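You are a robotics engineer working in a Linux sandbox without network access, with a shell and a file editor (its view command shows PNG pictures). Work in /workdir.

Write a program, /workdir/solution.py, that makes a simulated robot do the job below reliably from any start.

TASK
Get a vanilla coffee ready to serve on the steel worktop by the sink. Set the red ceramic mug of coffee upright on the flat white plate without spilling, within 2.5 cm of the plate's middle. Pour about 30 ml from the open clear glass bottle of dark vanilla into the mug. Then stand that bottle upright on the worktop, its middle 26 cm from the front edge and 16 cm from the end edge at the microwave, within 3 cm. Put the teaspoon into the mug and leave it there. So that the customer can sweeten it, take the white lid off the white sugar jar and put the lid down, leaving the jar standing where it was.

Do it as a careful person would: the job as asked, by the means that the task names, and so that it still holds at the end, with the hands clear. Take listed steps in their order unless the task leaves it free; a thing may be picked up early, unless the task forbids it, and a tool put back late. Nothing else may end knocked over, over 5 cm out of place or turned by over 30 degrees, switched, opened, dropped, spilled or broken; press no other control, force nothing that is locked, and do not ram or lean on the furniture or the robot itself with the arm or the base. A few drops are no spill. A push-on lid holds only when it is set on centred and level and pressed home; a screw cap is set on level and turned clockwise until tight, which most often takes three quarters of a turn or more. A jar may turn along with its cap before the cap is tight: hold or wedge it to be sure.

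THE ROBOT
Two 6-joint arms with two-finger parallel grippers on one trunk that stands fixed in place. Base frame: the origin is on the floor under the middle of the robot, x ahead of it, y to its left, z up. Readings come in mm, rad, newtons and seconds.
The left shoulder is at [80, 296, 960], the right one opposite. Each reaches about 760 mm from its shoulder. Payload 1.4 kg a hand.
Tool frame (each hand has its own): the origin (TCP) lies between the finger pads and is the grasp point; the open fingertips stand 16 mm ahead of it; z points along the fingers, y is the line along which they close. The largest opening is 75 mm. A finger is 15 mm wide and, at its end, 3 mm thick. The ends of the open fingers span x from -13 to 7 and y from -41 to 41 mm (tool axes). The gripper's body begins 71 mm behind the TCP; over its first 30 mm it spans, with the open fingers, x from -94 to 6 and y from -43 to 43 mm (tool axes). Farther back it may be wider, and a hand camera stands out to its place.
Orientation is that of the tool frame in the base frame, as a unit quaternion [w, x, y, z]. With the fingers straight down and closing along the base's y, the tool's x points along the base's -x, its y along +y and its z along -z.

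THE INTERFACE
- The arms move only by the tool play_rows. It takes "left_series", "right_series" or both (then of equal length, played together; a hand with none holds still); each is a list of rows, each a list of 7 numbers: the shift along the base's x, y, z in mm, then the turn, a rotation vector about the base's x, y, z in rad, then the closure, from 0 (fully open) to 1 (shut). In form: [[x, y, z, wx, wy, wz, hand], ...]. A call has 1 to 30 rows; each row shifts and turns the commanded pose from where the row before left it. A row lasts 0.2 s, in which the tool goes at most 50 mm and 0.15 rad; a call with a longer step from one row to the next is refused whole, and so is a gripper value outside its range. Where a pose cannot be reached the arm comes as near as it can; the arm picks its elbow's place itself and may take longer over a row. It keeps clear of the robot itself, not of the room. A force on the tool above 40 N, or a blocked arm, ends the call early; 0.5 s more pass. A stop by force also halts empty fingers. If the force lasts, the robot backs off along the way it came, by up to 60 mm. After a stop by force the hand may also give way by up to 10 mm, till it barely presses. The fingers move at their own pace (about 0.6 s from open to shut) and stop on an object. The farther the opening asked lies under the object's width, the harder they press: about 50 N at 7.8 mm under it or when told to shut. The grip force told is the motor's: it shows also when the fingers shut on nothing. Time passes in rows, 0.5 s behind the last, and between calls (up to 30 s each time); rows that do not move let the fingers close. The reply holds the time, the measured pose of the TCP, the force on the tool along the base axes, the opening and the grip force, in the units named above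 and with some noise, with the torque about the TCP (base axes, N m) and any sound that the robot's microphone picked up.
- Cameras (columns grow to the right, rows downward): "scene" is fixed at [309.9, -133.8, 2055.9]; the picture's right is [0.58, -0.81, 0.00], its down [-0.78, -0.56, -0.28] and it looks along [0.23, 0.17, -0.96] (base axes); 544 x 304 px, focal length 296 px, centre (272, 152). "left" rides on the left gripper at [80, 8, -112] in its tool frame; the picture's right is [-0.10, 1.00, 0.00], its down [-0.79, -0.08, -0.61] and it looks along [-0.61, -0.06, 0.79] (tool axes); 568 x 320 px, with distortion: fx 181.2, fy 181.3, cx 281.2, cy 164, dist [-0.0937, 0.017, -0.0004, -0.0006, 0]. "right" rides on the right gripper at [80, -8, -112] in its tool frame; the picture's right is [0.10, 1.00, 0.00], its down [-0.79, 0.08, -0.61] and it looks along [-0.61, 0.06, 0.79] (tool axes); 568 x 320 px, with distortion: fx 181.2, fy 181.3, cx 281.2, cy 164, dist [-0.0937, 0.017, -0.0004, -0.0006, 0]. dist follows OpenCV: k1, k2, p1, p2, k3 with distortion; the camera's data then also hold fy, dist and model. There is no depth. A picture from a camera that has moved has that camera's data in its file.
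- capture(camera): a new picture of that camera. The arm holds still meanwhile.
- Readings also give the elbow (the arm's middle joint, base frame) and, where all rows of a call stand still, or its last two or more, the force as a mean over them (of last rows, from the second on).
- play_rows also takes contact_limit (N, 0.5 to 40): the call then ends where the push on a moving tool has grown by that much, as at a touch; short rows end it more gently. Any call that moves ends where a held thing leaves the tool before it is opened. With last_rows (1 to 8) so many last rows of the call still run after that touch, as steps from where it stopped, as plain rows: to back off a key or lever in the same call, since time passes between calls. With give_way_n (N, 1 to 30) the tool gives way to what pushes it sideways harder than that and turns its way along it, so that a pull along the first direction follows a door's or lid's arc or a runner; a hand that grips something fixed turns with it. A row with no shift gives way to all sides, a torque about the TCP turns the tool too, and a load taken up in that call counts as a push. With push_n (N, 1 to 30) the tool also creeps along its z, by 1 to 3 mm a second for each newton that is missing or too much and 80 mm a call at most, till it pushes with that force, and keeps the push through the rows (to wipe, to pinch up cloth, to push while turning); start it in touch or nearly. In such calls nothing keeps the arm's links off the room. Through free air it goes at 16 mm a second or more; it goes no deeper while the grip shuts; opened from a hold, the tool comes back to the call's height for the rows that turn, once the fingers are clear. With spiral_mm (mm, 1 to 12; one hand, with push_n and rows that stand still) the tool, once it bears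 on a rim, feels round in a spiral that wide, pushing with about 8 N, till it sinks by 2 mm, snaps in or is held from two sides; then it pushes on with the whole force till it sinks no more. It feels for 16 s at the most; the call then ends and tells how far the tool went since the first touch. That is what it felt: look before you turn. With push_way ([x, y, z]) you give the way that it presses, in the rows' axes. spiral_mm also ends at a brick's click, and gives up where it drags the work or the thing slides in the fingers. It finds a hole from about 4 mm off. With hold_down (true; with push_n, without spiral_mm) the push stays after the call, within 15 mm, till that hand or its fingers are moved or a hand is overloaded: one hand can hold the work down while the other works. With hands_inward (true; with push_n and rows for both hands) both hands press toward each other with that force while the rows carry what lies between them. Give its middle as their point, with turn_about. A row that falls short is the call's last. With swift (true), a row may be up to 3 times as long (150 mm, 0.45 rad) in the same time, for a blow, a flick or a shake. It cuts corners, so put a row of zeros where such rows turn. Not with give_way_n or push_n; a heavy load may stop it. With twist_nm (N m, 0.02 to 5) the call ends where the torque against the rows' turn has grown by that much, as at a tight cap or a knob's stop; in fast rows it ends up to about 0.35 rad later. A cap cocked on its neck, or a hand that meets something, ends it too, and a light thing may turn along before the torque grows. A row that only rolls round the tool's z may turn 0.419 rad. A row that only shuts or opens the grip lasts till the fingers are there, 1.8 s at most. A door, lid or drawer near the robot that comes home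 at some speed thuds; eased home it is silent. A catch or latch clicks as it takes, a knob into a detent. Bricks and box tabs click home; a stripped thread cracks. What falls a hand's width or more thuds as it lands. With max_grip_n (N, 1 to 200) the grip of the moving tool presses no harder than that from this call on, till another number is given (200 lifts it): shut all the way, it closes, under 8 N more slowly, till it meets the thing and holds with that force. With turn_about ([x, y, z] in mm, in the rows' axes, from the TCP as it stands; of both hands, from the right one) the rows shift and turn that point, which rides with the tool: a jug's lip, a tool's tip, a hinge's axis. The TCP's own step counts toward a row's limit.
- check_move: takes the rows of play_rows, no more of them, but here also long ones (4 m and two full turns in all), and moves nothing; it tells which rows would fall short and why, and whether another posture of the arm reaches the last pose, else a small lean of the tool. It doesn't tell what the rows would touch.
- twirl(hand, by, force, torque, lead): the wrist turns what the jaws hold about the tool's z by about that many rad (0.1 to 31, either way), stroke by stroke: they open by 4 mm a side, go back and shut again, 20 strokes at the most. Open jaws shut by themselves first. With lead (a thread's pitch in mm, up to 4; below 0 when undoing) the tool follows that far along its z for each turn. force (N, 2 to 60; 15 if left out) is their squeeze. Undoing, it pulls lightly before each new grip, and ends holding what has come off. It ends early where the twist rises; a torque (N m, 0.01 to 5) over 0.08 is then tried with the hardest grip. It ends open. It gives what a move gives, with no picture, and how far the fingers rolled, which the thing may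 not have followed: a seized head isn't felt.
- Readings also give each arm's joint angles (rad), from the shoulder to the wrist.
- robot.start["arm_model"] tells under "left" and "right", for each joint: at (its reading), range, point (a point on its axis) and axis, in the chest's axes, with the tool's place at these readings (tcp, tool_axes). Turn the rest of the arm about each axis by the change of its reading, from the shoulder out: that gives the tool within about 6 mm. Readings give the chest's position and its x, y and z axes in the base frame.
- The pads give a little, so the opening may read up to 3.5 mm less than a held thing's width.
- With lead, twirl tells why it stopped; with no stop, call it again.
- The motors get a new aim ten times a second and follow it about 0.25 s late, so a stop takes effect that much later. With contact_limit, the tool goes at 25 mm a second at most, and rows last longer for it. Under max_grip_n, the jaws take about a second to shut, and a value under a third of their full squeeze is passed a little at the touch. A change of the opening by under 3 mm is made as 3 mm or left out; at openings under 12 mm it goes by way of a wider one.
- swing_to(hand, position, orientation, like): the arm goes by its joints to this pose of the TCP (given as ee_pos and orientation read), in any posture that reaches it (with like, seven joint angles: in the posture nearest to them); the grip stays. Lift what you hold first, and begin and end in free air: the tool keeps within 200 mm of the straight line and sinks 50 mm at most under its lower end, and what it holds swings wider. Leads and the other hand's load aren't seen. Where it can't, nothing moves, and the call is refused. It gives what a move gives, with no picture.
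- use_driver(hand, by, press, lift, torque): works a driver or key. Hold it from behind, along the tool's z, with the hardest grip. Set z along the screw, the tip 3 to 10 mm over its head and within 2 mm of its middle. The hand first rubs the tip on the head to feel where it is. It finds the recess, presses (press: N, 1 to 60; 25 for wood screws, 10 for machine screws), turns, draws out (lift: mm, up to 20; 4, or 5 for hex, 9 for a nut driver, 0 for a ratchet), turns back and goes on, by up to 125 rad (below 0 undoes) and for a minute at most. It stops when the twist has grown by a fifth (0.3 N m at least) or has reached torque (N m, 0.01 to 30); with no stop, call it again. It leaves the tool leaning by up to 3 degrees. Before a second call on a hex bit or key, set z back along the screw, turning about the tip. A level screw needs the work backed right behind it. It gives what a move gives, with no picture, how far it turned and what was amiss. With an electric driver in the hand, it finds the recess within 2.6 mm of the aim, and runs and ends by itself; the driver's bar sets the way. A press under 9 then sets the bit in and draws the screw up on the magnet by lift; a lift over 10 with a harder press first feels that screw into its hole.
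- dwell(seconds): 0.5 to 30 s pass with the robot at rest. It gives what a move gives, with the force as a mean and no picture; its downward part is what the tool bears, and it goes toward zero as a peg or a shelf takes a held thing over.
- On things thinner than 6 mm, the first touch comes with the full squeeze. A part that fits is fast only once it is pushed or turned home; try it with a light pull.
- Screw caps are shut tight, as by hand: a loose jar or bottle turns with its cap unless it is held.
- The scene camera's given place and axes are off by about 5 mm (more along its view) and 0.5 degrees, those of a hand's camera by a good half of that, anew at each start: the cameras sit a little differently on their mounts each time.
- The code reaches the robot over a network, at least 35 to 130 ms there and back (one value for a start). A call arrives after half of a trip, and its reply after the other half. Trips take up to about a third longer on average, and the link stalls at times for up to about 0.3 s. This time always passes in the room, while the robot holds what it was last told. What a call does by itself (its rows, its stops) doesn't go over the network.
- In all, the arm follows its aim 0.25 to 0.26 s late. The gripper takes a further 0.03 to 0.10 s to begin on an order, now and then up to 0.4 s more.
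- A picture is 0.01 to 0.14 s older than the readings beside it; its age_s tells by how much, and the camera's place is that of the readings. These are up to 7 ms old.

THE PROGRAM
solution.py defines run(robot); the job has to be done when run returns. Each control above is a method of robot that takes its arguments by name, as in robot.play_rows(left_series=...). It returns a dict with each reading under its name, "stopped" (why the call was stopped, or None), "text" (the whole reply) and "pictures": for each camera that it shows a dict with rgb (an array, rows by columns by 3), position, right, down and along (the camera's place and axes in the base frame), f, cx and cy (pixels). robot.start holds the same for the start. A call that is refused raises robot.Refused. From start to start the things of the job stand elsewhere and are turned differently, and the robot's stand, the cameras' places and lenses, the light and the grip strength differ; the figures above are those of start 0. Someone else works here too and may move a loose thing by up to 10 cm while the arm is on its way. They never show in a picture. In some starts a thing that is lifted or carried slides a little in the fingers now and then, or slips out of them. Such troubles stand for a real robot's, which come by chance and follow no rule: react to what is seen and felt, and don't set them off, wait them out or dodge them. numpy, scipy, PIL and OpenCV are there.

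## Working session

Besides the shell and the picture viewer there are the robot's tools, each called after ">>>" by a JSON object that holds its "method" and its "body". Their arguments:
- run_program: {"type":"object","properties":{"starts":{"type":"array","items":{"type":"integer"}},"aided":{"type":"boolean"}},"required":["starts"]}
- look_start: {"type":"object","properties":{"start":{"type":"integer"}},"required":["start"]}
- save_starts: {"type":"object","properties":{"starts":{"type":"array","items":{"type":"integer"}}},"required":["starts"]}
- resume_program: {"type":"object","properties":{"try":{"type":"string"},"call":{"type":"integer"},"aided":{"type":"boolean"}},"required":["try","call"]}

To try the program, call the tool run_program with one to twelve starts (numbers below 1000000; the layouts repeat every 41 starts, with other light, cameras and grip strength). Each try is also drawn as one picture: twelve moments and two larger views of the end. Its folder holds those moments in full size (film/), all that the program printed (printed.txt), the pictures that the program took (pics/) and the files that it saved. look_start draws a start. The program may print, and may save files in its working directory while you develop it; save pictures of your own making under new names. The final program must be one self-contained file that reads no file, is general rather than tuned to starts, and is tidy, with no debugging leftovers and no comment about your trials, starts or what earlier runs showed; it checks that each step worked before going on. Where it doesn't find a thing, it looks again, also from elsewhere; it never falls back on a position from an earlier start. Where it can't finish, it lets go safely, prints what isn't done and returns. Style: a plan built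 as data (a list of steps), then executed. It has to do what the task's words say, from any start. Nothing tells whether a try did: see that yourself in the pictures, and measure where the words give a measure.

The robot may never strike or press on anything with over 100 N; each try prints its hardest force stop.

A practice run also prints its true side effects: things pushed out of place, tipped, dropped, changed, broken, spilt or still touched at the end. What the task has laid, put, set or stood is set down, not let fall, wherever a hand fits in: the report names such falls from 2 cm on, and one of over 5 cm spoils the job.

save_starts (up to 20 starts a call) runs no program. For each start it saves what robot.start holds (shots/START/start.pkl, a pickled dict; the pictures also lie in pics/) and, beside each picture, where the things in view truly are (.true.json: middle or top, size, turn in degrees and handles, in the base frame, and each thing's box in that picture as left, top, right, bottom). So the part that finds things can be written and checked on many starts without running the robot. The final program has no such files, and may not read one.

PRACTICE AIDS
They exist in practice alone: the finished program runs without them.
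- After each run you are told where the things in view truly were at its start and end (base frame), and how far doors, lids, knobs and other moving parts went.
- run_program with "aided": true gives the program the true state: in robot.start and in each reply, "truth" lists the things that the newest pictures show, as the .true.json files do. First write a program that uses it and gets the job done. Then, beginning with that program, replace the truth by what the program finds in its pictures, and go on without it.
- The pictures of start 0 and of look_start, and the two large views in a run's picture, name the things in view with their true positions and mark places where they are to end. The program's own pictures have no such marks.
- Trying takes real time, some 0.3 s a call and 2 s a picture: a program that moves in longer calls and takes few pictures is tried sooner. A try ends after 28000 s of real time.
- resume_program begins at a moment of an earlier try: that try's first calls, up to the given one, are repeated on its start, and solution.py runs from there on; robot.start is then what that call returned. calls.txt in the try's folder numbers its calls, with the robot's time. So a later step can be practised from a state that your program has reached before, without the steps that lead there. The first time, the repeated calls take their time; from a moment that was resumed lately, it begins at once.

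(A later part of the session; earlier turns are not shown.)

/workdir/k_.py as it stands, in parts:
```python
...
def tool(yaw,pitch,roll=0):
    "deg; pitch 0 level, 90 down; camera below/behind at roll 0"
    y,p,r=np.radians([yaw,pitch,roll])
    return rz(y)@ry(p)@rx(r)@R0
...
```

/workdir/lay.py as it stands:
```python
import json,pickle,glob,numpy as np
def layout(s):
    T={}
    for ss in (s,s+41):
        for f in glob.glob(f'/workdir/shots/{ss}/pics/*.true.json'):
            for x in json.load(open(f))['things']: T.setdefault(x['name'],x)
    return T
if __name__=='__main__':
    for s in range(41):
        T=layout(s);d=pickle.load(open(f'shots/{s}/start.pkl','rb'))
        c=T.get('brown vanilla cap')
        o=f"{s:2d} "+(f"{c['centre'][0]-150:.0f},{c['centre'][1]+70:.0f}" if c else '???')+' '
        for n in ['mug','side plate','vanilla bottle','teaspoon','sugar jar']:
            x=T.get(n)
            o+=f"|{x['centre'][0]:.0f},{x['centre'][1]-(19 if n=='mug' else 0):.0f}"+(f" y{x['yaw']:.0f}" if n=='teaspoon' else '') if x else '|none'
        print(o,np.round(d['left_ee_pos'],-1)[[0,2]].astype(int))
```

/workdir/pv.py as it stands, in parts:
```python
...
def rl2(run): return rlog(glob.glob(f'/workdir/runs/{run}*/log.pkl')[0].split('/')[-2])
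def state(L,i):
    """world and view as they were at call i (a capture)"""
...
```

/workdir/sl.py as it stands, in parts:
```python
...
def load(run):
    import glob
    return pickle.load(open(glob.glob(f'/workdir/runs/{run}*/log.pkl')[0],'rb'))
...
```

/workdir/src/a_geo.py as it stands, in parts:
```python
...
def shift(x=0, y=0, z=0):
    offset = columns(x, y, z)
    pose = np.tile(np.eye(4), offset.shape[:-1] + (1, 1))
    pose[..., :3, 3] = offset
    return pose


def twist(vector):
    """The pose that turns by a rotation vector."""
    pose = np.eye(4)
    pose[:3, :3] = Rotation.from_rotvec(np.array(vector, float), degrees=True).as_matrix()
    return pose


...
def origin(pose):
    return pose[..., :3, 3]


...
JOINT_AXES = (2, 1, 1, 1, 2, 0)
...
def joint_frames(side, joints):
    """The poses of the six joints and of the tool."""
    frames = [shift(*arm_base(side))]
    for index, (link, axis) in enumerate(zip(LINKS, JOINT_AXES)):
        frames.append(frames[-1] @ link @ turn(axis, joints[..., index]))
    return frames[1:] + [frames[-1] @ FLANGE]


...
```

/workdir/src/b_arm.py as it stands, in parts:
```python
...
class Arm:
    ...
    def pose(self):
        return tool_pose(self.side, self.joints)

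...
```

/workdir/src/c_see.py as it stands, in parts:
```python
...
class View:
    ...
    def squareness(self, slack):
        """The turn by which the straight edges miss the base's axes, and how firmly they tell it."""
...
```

View /workdir/v/a.png

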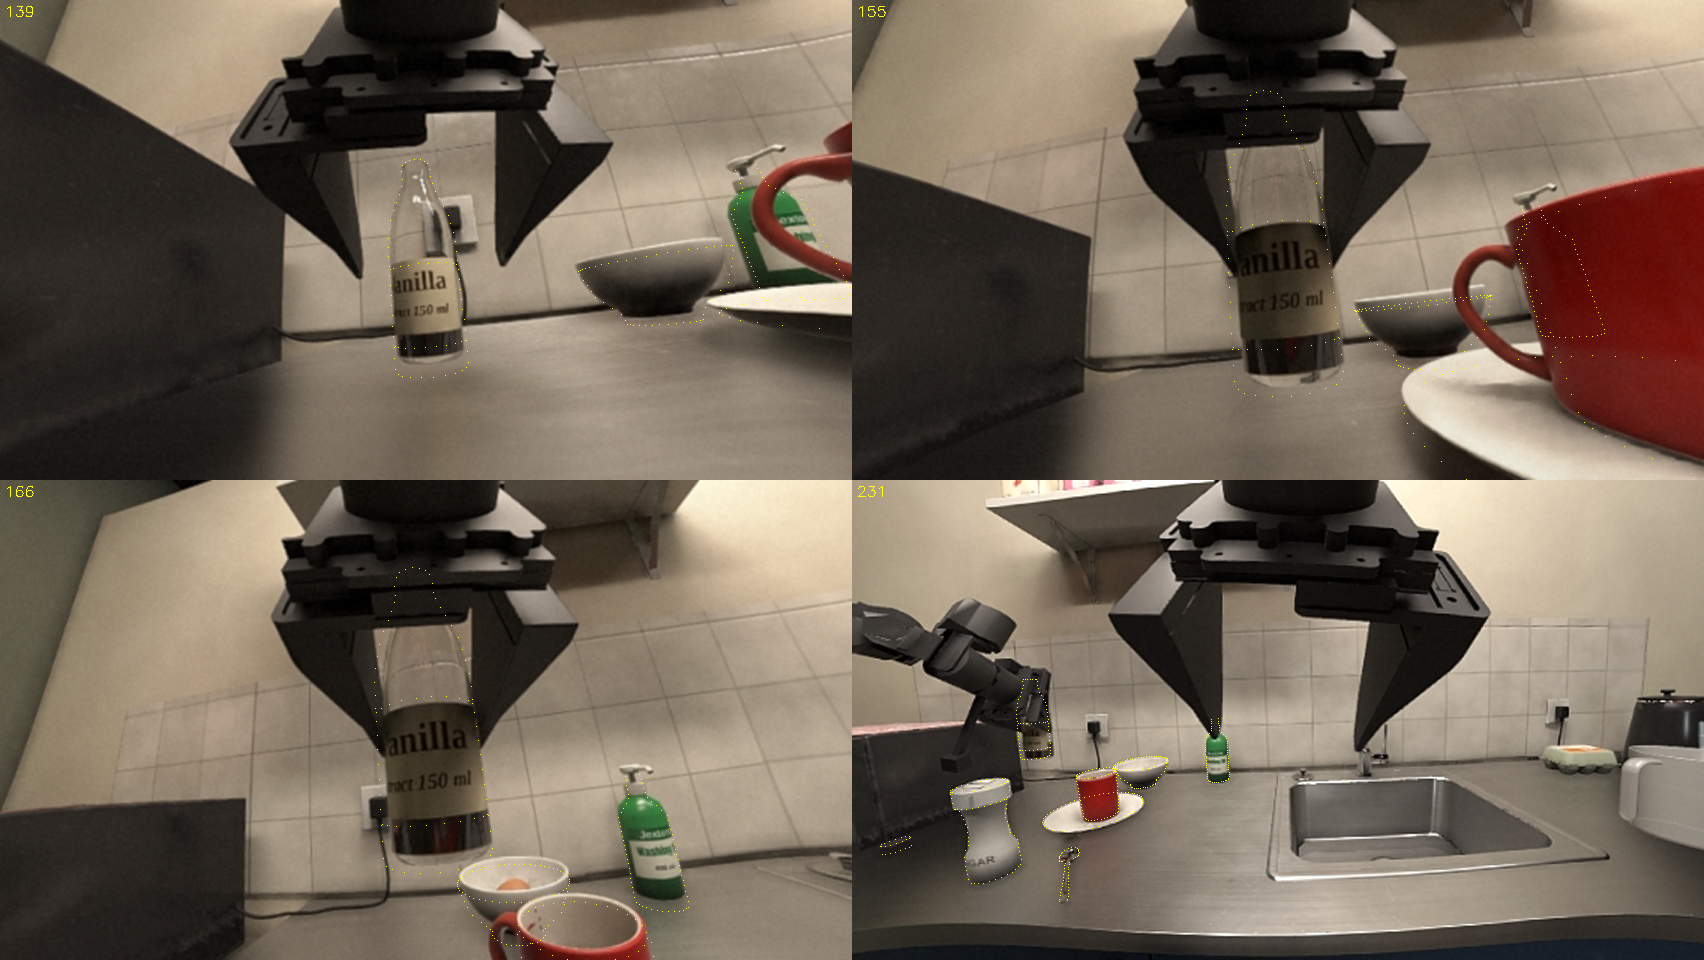

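```bash
cd /workdir; cat > t13.py <<'EOF'
from pv import *
np.set_printoptions(precision=2)
W={'mug':4.8,'bottle':2.1,'lid':.2,'spoon':.2,None:0,'jar':2.2,'open jar':2.2}
D=[]
for run in sys.argv[1:]:
  L=rl2(run)
  for i,(n,kw,o,t) in enumerate(L):
    if n!='capture' or kw['camera']=='scene': continue
    t['errors']=L[-1][3]['errors']
    w,v=state(L,i);a=w.arms[kw['camera']];tot=np.zeros(3)
    for sl in(2,1.5,1,.6,.4):
        m,f=v.squareness(sl);R=twist(-m);v.pose[:3,:3]=R[:3,:3]@v.pose[:3,:3];tot-=m
    if np.linalg.eigvalsh(f).min()<2: continue
    *fr,tool=joint_frames(a.side,a.joints);ax=np.array([f[:3,k] for f,k in zip(fr,JOINT_AXES)])
    lev=lambda p:np.array([np.cross(f[:3,k],p-origin(f))[2] for f,k in zip(fr,JOINT_AXES)])/100
    D.append((run,i,a.side,a.held,tot,ax,lev(origin(tool@shift(-44,0,-110))),lev(origin(tool))*W[a.held],a.joints))
pickle.dump(D,open('/tmp/D.pkl','wb'))
seen=set()
for run,i,sd,h,tot,ax,g,l,q in D:
    k=(sd,h,tuple((q/8).round()))
    if k in seen: continue
    seen.add(k);print(i,sd[0],h,'pitch %.2f'%(tot@ax[1]),'rest',(tot-(tot@ax[1])*ax[1]).round(1),'lever',g[1:].round(1))
EOF
python t13.py 017; grep -h -A12 '"vanilla bottle"' shots/0/pics/*scene*.true.json | tr -d ' \n' | cut -c1-200
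```

```text
4 l None pitch -0.76 rest [0.1 0.  0.4] lever [-1.  -2.5 -0.9 -0.1  0. ]
5 r None pitch -0.82 rest [ 0.3 -0.1 -0.3] lever [-1.  -2.5 -0.8  0.1  0. ]
7 l None pitch -0.06 rest [-0.  -0.   0.6] lever [-2.6 -2.6 -0.7 -0.2  0. ]
9 l None pitch 0.22 rest [ 0.6 -0.4  0.1] lever [-3.  -2.7 -0.7  0.2 -0. ]
12 r None pitch -0.09 rest [ 0.1 -0.  -0.4] lever [-2.6 -2.6 -0.7  0.3  0. ]
14 r None pitch -0.08 rest [-0.1 -0.1 -0.1] lever [-3.  -2.7 -0.6 -0.2 -0. ]
18 l None pitch 0.36 rest [ 0.4 -0.3  0.8] lever [-4.2 -3.4 -1.  -0.   0. ]
20 l None pitch 0.70 rest [ 0.2 -0.1  0.7] lever [-4.6 -3.5 -1.  -0.   0. ]
25 l None pitch 1.01 rest [-0.1  0.1  0.5] lever [-5.  -3.6 -1.1  0.   0. ]
44 l None pitch -0.60 rest [0.  0.  0.5] lever [-1.1 -2.6 -0.9 -0.1 -0. ]
48 l None pitch 0.84 rest [ 0.1 -0.1  0.5] lever [-4.4 -3.6 -1.1 -0.  -0. ]
53 l None pitch 0.86 rest [ 0.1 -0.1  0.7] lever [-4.8 -3.7 -1.2 -0.   0. ]
56 l None pitch 0.55 rest [ 0.2 -0.3  0.5] lever [-5.1 -3.7 -1.2  0.   0. ]
84 l None pitch 0.54 rest [ 0.2 -0.1  0.8] lever [-4.4 -3.6 -1.1 -0.   0. ]
86 l None pitch 0.98 rest [ 0.  -0.   0.6] lever [-4.8 -3.7 -1.2 -0.   0. ]
94 l None pitch 0.75 rest [ 0.2 -0.2  0.7] lever [-5.1 -3.7 -1.2  0.  -0. ]
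104 l mug pitch 1.19 rest [ 0.1 -0.1  0.4] lever [-5.3 -3.7 -1.2 -0.   0. ]
109 l mug pitch 1.14 rest [ 0.  -0.   0.6] lever [-5.3 -3.7 -1.1 -0.1  0. ]
114 l mug pitch 1.20 rest [-0.1  0.   1.2] lever [-5.1 -3.6 -1.1 -0.1  0. ]
127 l None pitch -0.85 rest [-0.1 -0.   0.6] lever [-1.  -2.5 -0.9 -0.1 -0. ]
132 l None pitch 0.36 rest [0.3 0.1 0.7] lever [-4.1 -3.6 -1.1 -0.   0. ]
134 l None pitch 0.59 rest [0.1 0.  0.7] lever [-4.6 -3.7 -1.2 -0.   0. ]
139 l None pitch 0.66 rest [0.1 0.  0.4] lever [-5.1 -3.6 -1.2  0.  -0. ]
155 l bottle pitch 0.85 rest [ 0.3 -0.   0.5] lever [-4.9 -3.7 -1.2  0.   0. ]
160 l bottle pitch 0.79 rest [ 0.4 -0.1  0.4] lever [-4.6 -3.7 -1.2  0.1 -0. ]
166 l bottle pitch 0.83 rest [ 0.6 -0.2  0.3] lever [-4.2 -3.6 -1.1  0.1  0. ]
171 r None pitch 0.29 rest [ 0.   0.  -0.3] lever [-5.1 -3.7 -1.2  0.  -0. ]
176 r None pitch 0.37 rest [-0.  -0.  -0.3] lever [-5.6 -3.8 -1.3  0.   0. ]
182 r None pitch 0.56 rest [-0.1 -0.  -0.2] lever [-6.  -3.8 -1.3 -0.  -0. ]
231 r None pitch -0.36 rest [ 0.2 -0.1 -0.4] lever [-1.1 -2.5 -0.9  0.1 -0. ]
249 r None pitch -0.07 rest [-0.2 -0.1 -0.1] lever [-3.7 -2.9 -0.6  0.   0. ]
251 r None pitch 0.06 rest [-0.2 -0.1 -0.2] lever [-4.1 -2.9 -0.5  0.   0. ]
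253 r None pitch 0.08 rest [-0.2 -0.1 -0.1] lever [-4.5 -2.9 -0.4 -0.  -0. ]
282 r None pitch -0.58 rest [ 0.2 -0.1 -0.5] lever [-1.  -2.5 -0.9  0.1 -0. ]
285 r None pitch -0.19 rest [ 0.  -0.  -0.3] lever [-2.2 -2.7 -0.5  0.1  0. ]
287 r None pitch -0.23 rest [-0.1 -0.  -0.1] lever [-2.8 -2.7 -0.2  0.1  0. ]
291 r None pitch -0.11 rest [-0.1 -0.  -0.2] lever [-3.3 -2.5  0.  -0.  -0. ]
305 r spoon pitch 0.34 rest [-0.2 -0.1 -0.3] lever [-4.8 -3.4 -0.9  0.   0. ]
307 r spoon pitch 0.31 rest [-0.2 -0.1 -0.2] lever [-5.2 -3.6 -1.2  0.   0. ]
315 r spoon pitch 0.50 rest [-0.1 -0.1 -0.2] lever [-5.8 -3.7 -1.3 -0.   0. ]
329 r None pitch 0.49 rest [-0.1 -0.1 -0.1] lever [-5.1 -3.7 -1.3 -0.  -0. ]
334 r None pitch -1.01 rest [ 0.3 -0.1 -0.5] lever [-1.  -2.5 -0.9  0.1  0. ]
338 r None pitch 0.14 rest [-0.4 -0.1 -0.1] lever [-4.3 -3.  -0.6  0.4 -0. ]
340 r None pitch 0.08 rest [-0.2 -0.1 -0.5] lever [-4.7 -3.  -0.6  0.4  0. ]
347 r None pitch 0.79 rest [ 0.4  0.2 -1.1] lever [-5.  -3.  -0.5  0.4 -0. ]
366 l None pitch 0.22 rest [0.2 0.1 0.7] lever [-1.9 -2.7 -0.7 -0.2 -0. ]
368 l None pitch 0.40 rest [0.1 0.  0.6] lever [-2.7 -2.8 -0.5 -0.3 -0. ]
371 l None pitch 0.19 rest [-0.1  0.   0.5] lever [-3.3 -2.8 -0.4 -0.3 -0. ]
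399 l lid pitch 0.51 rest [ 0.1 -0.   0.6] lever [-3.7 -2.8 -0.5 -0.3  0. ]
{"time_s":0.0,"things":[{"name":"mug","centre":[494.0,-123.0,957.0],"size":[116.0,78.0,95.0],"yaw":90.0,"tilt":0,"foot_top_z":[910.0,1005.0],"handles":[[494.0,-69.0,965.0]],"box":[289,184,319,210]},{"
```

```bash
cd /workdir; cat > t14.py <<'EOF'
import pickle,numpy as np
np.set_printoptions(precision=3,suppress=True)
D=pickle.load(open('/tmp/D.pkl','rb'));keys=sorted({(d[0],d[2]) for d in D})
y=np.array([d[4]@d[5][1] for d in D]);C=np.array([[(d[0],d[2])==k for k in keys] for d in D],float)
G=-np.array([d[6] for d in D]);Ld=-np.array([d[7] for d in D])
for name,X in(('2',G[:,1:2]),('23',G[:,1:3]),('234',G[:,1:4])):
    A=np.column_stack([X,Ld[:,1],C]);c=np.linalg.lstsq(A,y,rcond=None)[0];print(name,c,'rms %.2f'%(y-A@c).std())
for k,col in zip(keys,C.T):
    m=col>0;print(k,m.sum(),np.polyfit(G[m,1],y[m],1))
EOF
python t14.py; python - <<'EOF'
from lay import *
for k,v in layout(0).items(): print(k,v['size'],v.get('foot_top_z'))
EOF
```

```text
2 [ 0.283  0.013 -0.648 -1.055] rms 0.18
23 [ 0.297 -0.051  0.013 -0.531 -0.945] rms 0.18
234 [ 0.222  0.322 -0.308  0.013 -1.162 -1.539] rms 0.17
('017', 'left') 50 [ 0.333 -0.754]
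('017', 'right') 65 [ 0.278 -1.032]
mug [116.0, 78.0, 95.0] [910.0, 1005.0]
side plate [200.0, 197.0, 20.0] [910.0, 930.0]
vanilla bottle [50.0, 50.0, 154.0] [910.0, 1064.0]
left back counter worktop [747.0, 596.0] None
teaspoon [140.0, 29.0, 14.0] [910.0, 924.0]
sugar jar [64.0, 64.0, 135.0] [910.0, 1045.0]
white sugar lid [67.0, 67.0, 31.0] [1029.0, 1060.0]
brown vanilla cap [29.0, 29.0, 16.0] [910.0, 926.0]Traceback (most recent call last):
  File "<stdin>", line 2, in <module>
KeyError: 'size'
```

```bash
cd /workdir; wc -l src/*.py; cat src/a_geo.py src/b_arm.py
```

```text
  189 src/a_geo.py
  158 src/b_arm.py
  368 src/c_see.py
  259 src/d_world.py
  438 src/e_plan.py
  361 src/f_job.py
   48 src/z_dev.py
 1821 total
"""Gets a vanilla coffee ready to serve: mug on the plate, vanilla, spoon, sugar jar opened.

Lengths are in mm and angles in degrees. A pose is a 4 x 4 matrix in the base frame, and
most functions take whole arrays of poses. A ball is a row (x, y, z, radius).
"""
from collections import Counter, namedtuple
from dataclasses import dataclass, replace
from functools import cache, partial
from itertools import product

import cv2
import numpy as np
from numpy.linalg import inv, norm
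from scipy import ndimage
from scipy.sparse import csr_array
from scipy.sparse.csgraph import dijkstra
from scipy.spatial.distance import cdist
from scipy.spatial.transform import Rotation


class Trouble(Exception):
    """Something did not go as planned; the step may be tried again."""


# ---------------------------------------------------------------- geometry

def sin(angle):
    return np.sin(np.radians(angle))


def cos(angle):
    return np.cos(np.radians(angle))


def bearing(x, y):
    return np.degrees(np.arctan2(y, x))


def wrap(angle):
    return (angle + 180) % 360 - 180


def columns(*values):
    return np.stack(np.broadcast_arrays(*values), -1).astype(float)


def combos(*ranges):
    """Every combination of the ranges' values, as one flat array per range."""
    return [values.ravel() for values in np.meshgrid(*ranges, indexing="ij")]


def turn(axis, angle):
    """Poses that turn about x, y or z (axis 0, 1 or 2)."""
    pose = np.tile(np.eye(4), np.shape(angle) + (1, 1))
    i, j = (axis + 1) % 3, (axis + 2) % 3
    pose[..., i, i] = pose[..., j, j] = cos(angle)
    pose[..., j, i] = sin(angle)
    pose[..., i, j] = -sin(angle)
    return pose


def shift(x=0, y=0, z=0):
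    offset = columns(x, y, z)
    pose = np.tile(np.eye(4), offset.shape[:-1] + (1, 1))
    pose[..., :3, 3] = offset
    return pose


def twist(vector):
    """The pose that turns by a rotation vector."""
    pose = np.eye(4)
    pose[:3, :3] = Rotation.from_rotvec(np.array(vector, float), degrees=True).as_matrix()
    return pose


def rotation_between(first, second):
    """The rotation vectors, about the base's axes, that lead from first to second."""
    change = second[..., :3, :3] @ first[..., :3, :3].swapaxes(-1, -2)
    return Rotation.from_matrix(change).as_rotvec(degrees=True)


def origin(pose):
    return pose[..., :3, 3]


def apart(first, second):
    """The level distance between poses."""
    return norm((origin(first) - origin(second))[..., :2], axis=-1)


def heading(tool):
    """Which way a hand with level jaws faces."""
    return bearing(tool[..., 1, 1], -tool[..., 0, 1])


def placed(pose, points):
    """Points or balls that are given in a pose's frame, in the base frame."""
    moved = points[..., :3] @ pose[..., :3, :3].swapaxes(-1, -2) + pose[..., None, :3, 3]
    rest = np.broadcast_to(points[..., 3:], moved.shape[:-1] + (points.shape[-1] - 3,))
    return np.concatenate([moved, rest], -1)


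def straight(first, second, count=9):
    """Poses evenly along the straight way from one pose to another."""
    spin, step = rotation_between(first, second), origin(second) - origin(first)
    shares = np.linspace(0, 1, count)
    poses = np.array([twist(share * spin) @ first for share in shares])
    poses[:, :3, 3] = origin(first) + shares[:, None] * step
    return poses


def aimed(yaw, pitch, roll=0):
    """Tool orientations: pitch 0 is level, 90 is down; at roll 0 the camera hangs below."""
    return turn(2, yaw) @ turn(1, pitch) @ turn(0, roll) @ turn(1, 90)


# ---------------------------------------------------------------- the arms' build

SIDES = {"left": 1, "right": -1}
LOWEST = np.array([-147.8, -88.0, 2.0, -88.0, -88.0, -118.0])
HIGHEST = np.array([147.8, 118.0, 175.0, 88.0, 88.0, 118.0])
LINKS = (shift(), shift(20), shift(z=264) @ turn(1, -90), shift(245, 0, 60), shift(74), shift())
FLANGE = turn(1, 90) @ shift(44, 0, 166.3)
JOINT_AXES = (2, 1, 1, 1, 2, 0)
WIDEST = 75.0
NO_BALLS = np.zeros((0, 4))


def arm_base(side):
    return np.array([60.0, 300.0 * SIDES[side], 960.0])


def joint_frames(side, joints):
    """The poses of the six joints and of the tool."""
    frames = [shift(*arm_base(side))]
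    for index, (link, axis) in enumerate(zip(LINKS, JOINT_AXES)):
        frames.append(frames[-1] @ link @ turn(axis, joints[..., index]))
    return frames[1:] + [frames[-1] @ FLANGE]


def tool_pose(side, joints):
    return joint_frames(side, joints)[-1]


def solve_joints(side, pose, offsets=0):
    """The joints for tool poses, and how far they lie inside their limits (below 0: no way)."""
    wrist = pose @ inv(FLANGE)
    x, y, z = np.moveaxis(origin(wrist) - arm_base(side), -1, 0)
    swing = bearing(x, y)
    rest = turn(2, -swing) @ wrist
    pitch = bearing(rest[..., 0, 0], -rest[..., 2, 0])
    yaw = np.degrees(np.arcsin(np.clip(rest[..., 1, 0], -1, 1)))
    roll = bearing(rest[..., 1, 1], -rest[..., 1, 2])
    out, up = np.hypot(x, y) - 20 - 74 * cos(pitch), z + 74 * sin(pitch)
    upper, fore, span = 264, np.hypot(245, 60), np.hypot(out, up)
    bend = np.clip((upper ** 2 + span ** 2 - fore ** 2) / (2 * upper * span), -1, 1)
    shoulder = bearing(up, out) - np.degrees(np.arccos(bend))
    slope = bearing(out - upper * sin(shoulder), upper * cos(shoulder) - up) + bearing(245, 60)
    joints = columns(swing, shoulder, slope - shoulder + 90, pitch - slope, yaw, roll)
    room = np.minimum(joints - offsets - LOWEST, HIGHEST - joints + offsets).min(-1)
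    return joints, np.minimum(room, upper + fore - span)


def finger_balls(opening):
    outline = [(5, 14, 3), (-4, 14, 3), (4, 0, 6), (-17, 0, 6), (2, -18, 10), (-15, -18, 10),
               (-33, -18, 10), (-1, -36, 16), (-25, -36, 16), (-48, -36, 16), (-70, -50, 14),
               (-89, -57, 14), (-5, -57, 24), (-38, -57, 24), (-10, -82, 30), (-48, -82, 30)]
    return np.array([(x, sign * (opening + thick) / 2, z, thick / 2 + 1)
                     for sign in (-1, 1) for x, z, thick in outline])


def palm_balls(side):
    """The gripper's body, motor and camera, in the tool frame."""
    plate = [(x, y, -80, 13) for x in (-84, -57, -30, -4) for y in (-33, 0, 33)]
    motor = [(-44, 0, -110, 30), (-44, 0, -140, 32), (-44, 0, -166, 36), (-85, 0, -95, 15)]
    camera = [(86, 8 * SIDES[side], -124, 16), (50, 0, -126, 8), (20, 0, -126, 8)]
    return np.array(plate + motor + camera, float)


def arm_balls(side, joints, opening, extra=NO_BALLS):
    """Balls that fill the fingers, the palm, the links and whatever else rides on the tool."""
    frames = joint_frames(side, joints)
    upper = np.array([(0, 0, z, 40.0) for z in (90, 150, 210, 264)])
    fore = np.array([(x, 0, 55, 38.0) for x in (0, 50, 100, 150, 200, 245)])
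    return np.concatenate([
        placed(frames[6], np.vstack([finger_balls(opening), palm_balls(side)])),
        placed(frames[1], upper), placed(frames[2], fore),
        placed(frames[3], np.array([(30, 0, 10, 38.0), (70, 0, 45, 38.0), (70, 0, 85, 40.0)])),
        placed(frames[6], extra)], -2)


# ---------------------------------------------------------------- moving an arm

STIFFNESS = np.radians([80, 80, 80, 10, 10, 10]) * 1000    # N mm per degree at each joint
STRIDE, SWEEP = 42.0, 7.0                                  # the longest shift and turn of a row


class Arm:
    """One arm. Its joints are soft and read a little wrong; its moves allow for both."""

    def __init__(self, robot, side, readings):
        self.robot, self.side, self.readings = robot, side, readings
        self.offsets = np.zeros(6)      # true joints minus read joints
        self.trim = np.zeros(6)         # by how much the joints trail their command
        self.aim = self.read            # the joints last commanded
        self.target = self.read         # the true joints last wanted
        self.gap = self.opening         # the opening last commanded
        self.grasp = None               # set for as long as the fingers are around a thing
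        self.held = None                # that thing's name, once they are shut on it
        self.pull = 0.0                 # the upward force on it, in N
        self.mount = inv(self.pose) @ camera_pose(readings["pictures"][side])

    @property
    def read(self):
        angles, sign = np.degrees(self.readings[self.side + "_joint angles"]), SIDES[self.side]
        return np.array([-sign * angles[0], angles[1], angles[3], angles[4],
                         sign * (angles[5] - 90), -sign * angles[6]])

    @property
    def opening(self):
        return self.readings[self.side + "_opening"]

    @property
    def joints(self):
        return self.read + self.offsets

    @property
    def pose(self):
        return tool_pose(self.side, self.joints)

    @property
    def held_pose(self):
        return self.pose @ inv(self.grasp.tool)

    @property
    def load(self):
        return load_balls(self.held, self.grasp.tool) if self.held else NO_BALLS

    def balls(self):
        return arm_balls(self.side, self.joints, self.opening, self.load)

    def feels_thing(self):
        """Whether the shut fingers stand as far apart as the grasp wants."""
        return self.gap == 0 and self.grasp.width[0] < self.opening < self.grasp.width[1]

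    def play(self, aims):
        """Plays one row to each of the joint aims."""
        poses = tool_pose(self.side, np.vstack([self.aim, aims]))
        rows = np.column_stack([np.diff(origin(poses), axis=0),
                                np.radians(rotation_between(poses[:-1], poses[1:])),
                                np.full(len(aims), np.clip(1 - self.gap / WIDEST, 0, 1))])
        reply = self.robot.play_rows(**{self.side + "_series": rows.tolist()})
        self.readings.update(reply)
        self.aim = aims[-1]
        if reply["stopped"]:
            self.aim = self.read
            raise Trouble(f"the {self.side} arm was stopped: {reply['stopped']}")

    def glide(self, aims, pace):
        """Moves smoothly through joint aims."""
        corners = np.vstack([self.aim, aims])
        fine = resampled(corners, np.arange(len(corners)), np.arange(0, len(aims) + 0.01, 0.1))
        poses = tool_pose(self.side, fine)
        effort = np.max([norm(np.diff(origin(poses), axis=0), axis=1) / STRIDE,
                         norm(rotation_between(poses[:-1], poses[1:]), axis=1) / SWEEP,
                         np.abs(np.diff(fine, axis=0)).max(1) / (1.5 * SWEEP)], axis=0)
        clock = np.append(0, np.cumsum(effort + 1e-6)) / pace
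        calls = int(np.ceil(clock[-1] / 26))
        span = clock[-1] / calls
        rows = np.arange(np.ceil(span) + 2)
        ticks = np.cumsum(np.minimum(np.minimum(rows + 1, rows[::-1] + 1), 3))
        for call in range(calls):
            self.play(resampled(fine, clock, span * (call + ticks / ticks[-1])))

    def give(self, joints):
        """By how much the joints have to be overdriven for each newton of pull."""
        if not self.pull:
            return 0
        *frames, tool = joint_frames(self.side, joints)
        middle = origin(tool @ inv(self.grasp.tool) @ shift(z=self.grasp.tool[2, 3]))
        return columns(*(np.cross(frame[..., :3, axis], middle - origin(frame))[..., 2]
                         for frame, axis in zip(frames, JOINT_AXES))) / STIFFNESS

    def follow(self, joints, pace=1.0):
        """Moves through true joints."""
        joints = np.atleast_2d(joints)
        self.target = joints[-1]
        aims = joints - self.offsets + self.trim + self.pull * self.give(joints)
        self.glide(np.clip(aims, LOWEST, HIGHEST), pace)

    def slide(self, poses, pace):
        """Moves through tool poses, or as near to them as the arm gets."""
        joints, room = solve_joints(self.side, poses, self.offsets)
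        if room.min() < -12:
            raise Trouble(f"the {self.side} arm cannot reach")
        self.follow(joints, pace)

    def shift_to(self, pose, pace=0.4):
        self.slide(straight(tool_pose(self.side, self.target), pose, 6)[1:], pace)

    def settle(self, within=2.0):
        """Makes up for what the joints still trail; the hand must be free to move."""
        for _ in range(3):
            wanted = tool_pose(self.side, self.target)
            miss = norm(origin(wanted) - origin(self.pose))
            if miss < within and norm(rotation_between(wanted, self.pose)) < within:
                return
            if miss > 35:
                raise Trouble(f"the {self.side} hand is held back")
            self.trim = self.trim + self.target - self.joints
            self.follow(self.target, 0.5)

    def bear(self, pull):
        """Changes the pull on the held thing without moving it."""
        self.pull = pull
        self.follow(self.target, 0.3)

    def touch_down(self, pose):
        """Lowers the hand to a pose, and farther for as long as it meets nothing."""
        self.shift_to(pose, 0.15)
        self.bear(0.0)
        for depth in range(4, 30, 4):
            height = self.pose[2, 3]
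            self.shift_to(shift(z=-depth) @ pose, 0.1)
            if height - self.pose[2, 3] < 1.5:
                return
        raise Trouble(f"the {self.side} hand found nothing under it")

    def relax(self):
        """Stops pressing on whatever the hand touches."""
        self.pull, self.target = 0.0, self.joints
        self.glide([self.read], 0.4)

    def grip(self, gap):
        self.gap = gap
        self.play(np.array([self.aim] * 2))


def resampled(values, clock, times):
    return np.column_stack([np.interp(times, clock, column) for column in values.T])


def camera_pose(picture):
    pose = shift(*picture["position"])
    left, _, right = np.linalg.svd(columns(picture["right"], picture["down"], picture["along"]))
    pose[:3, :3] = left @ right
    return pose
```

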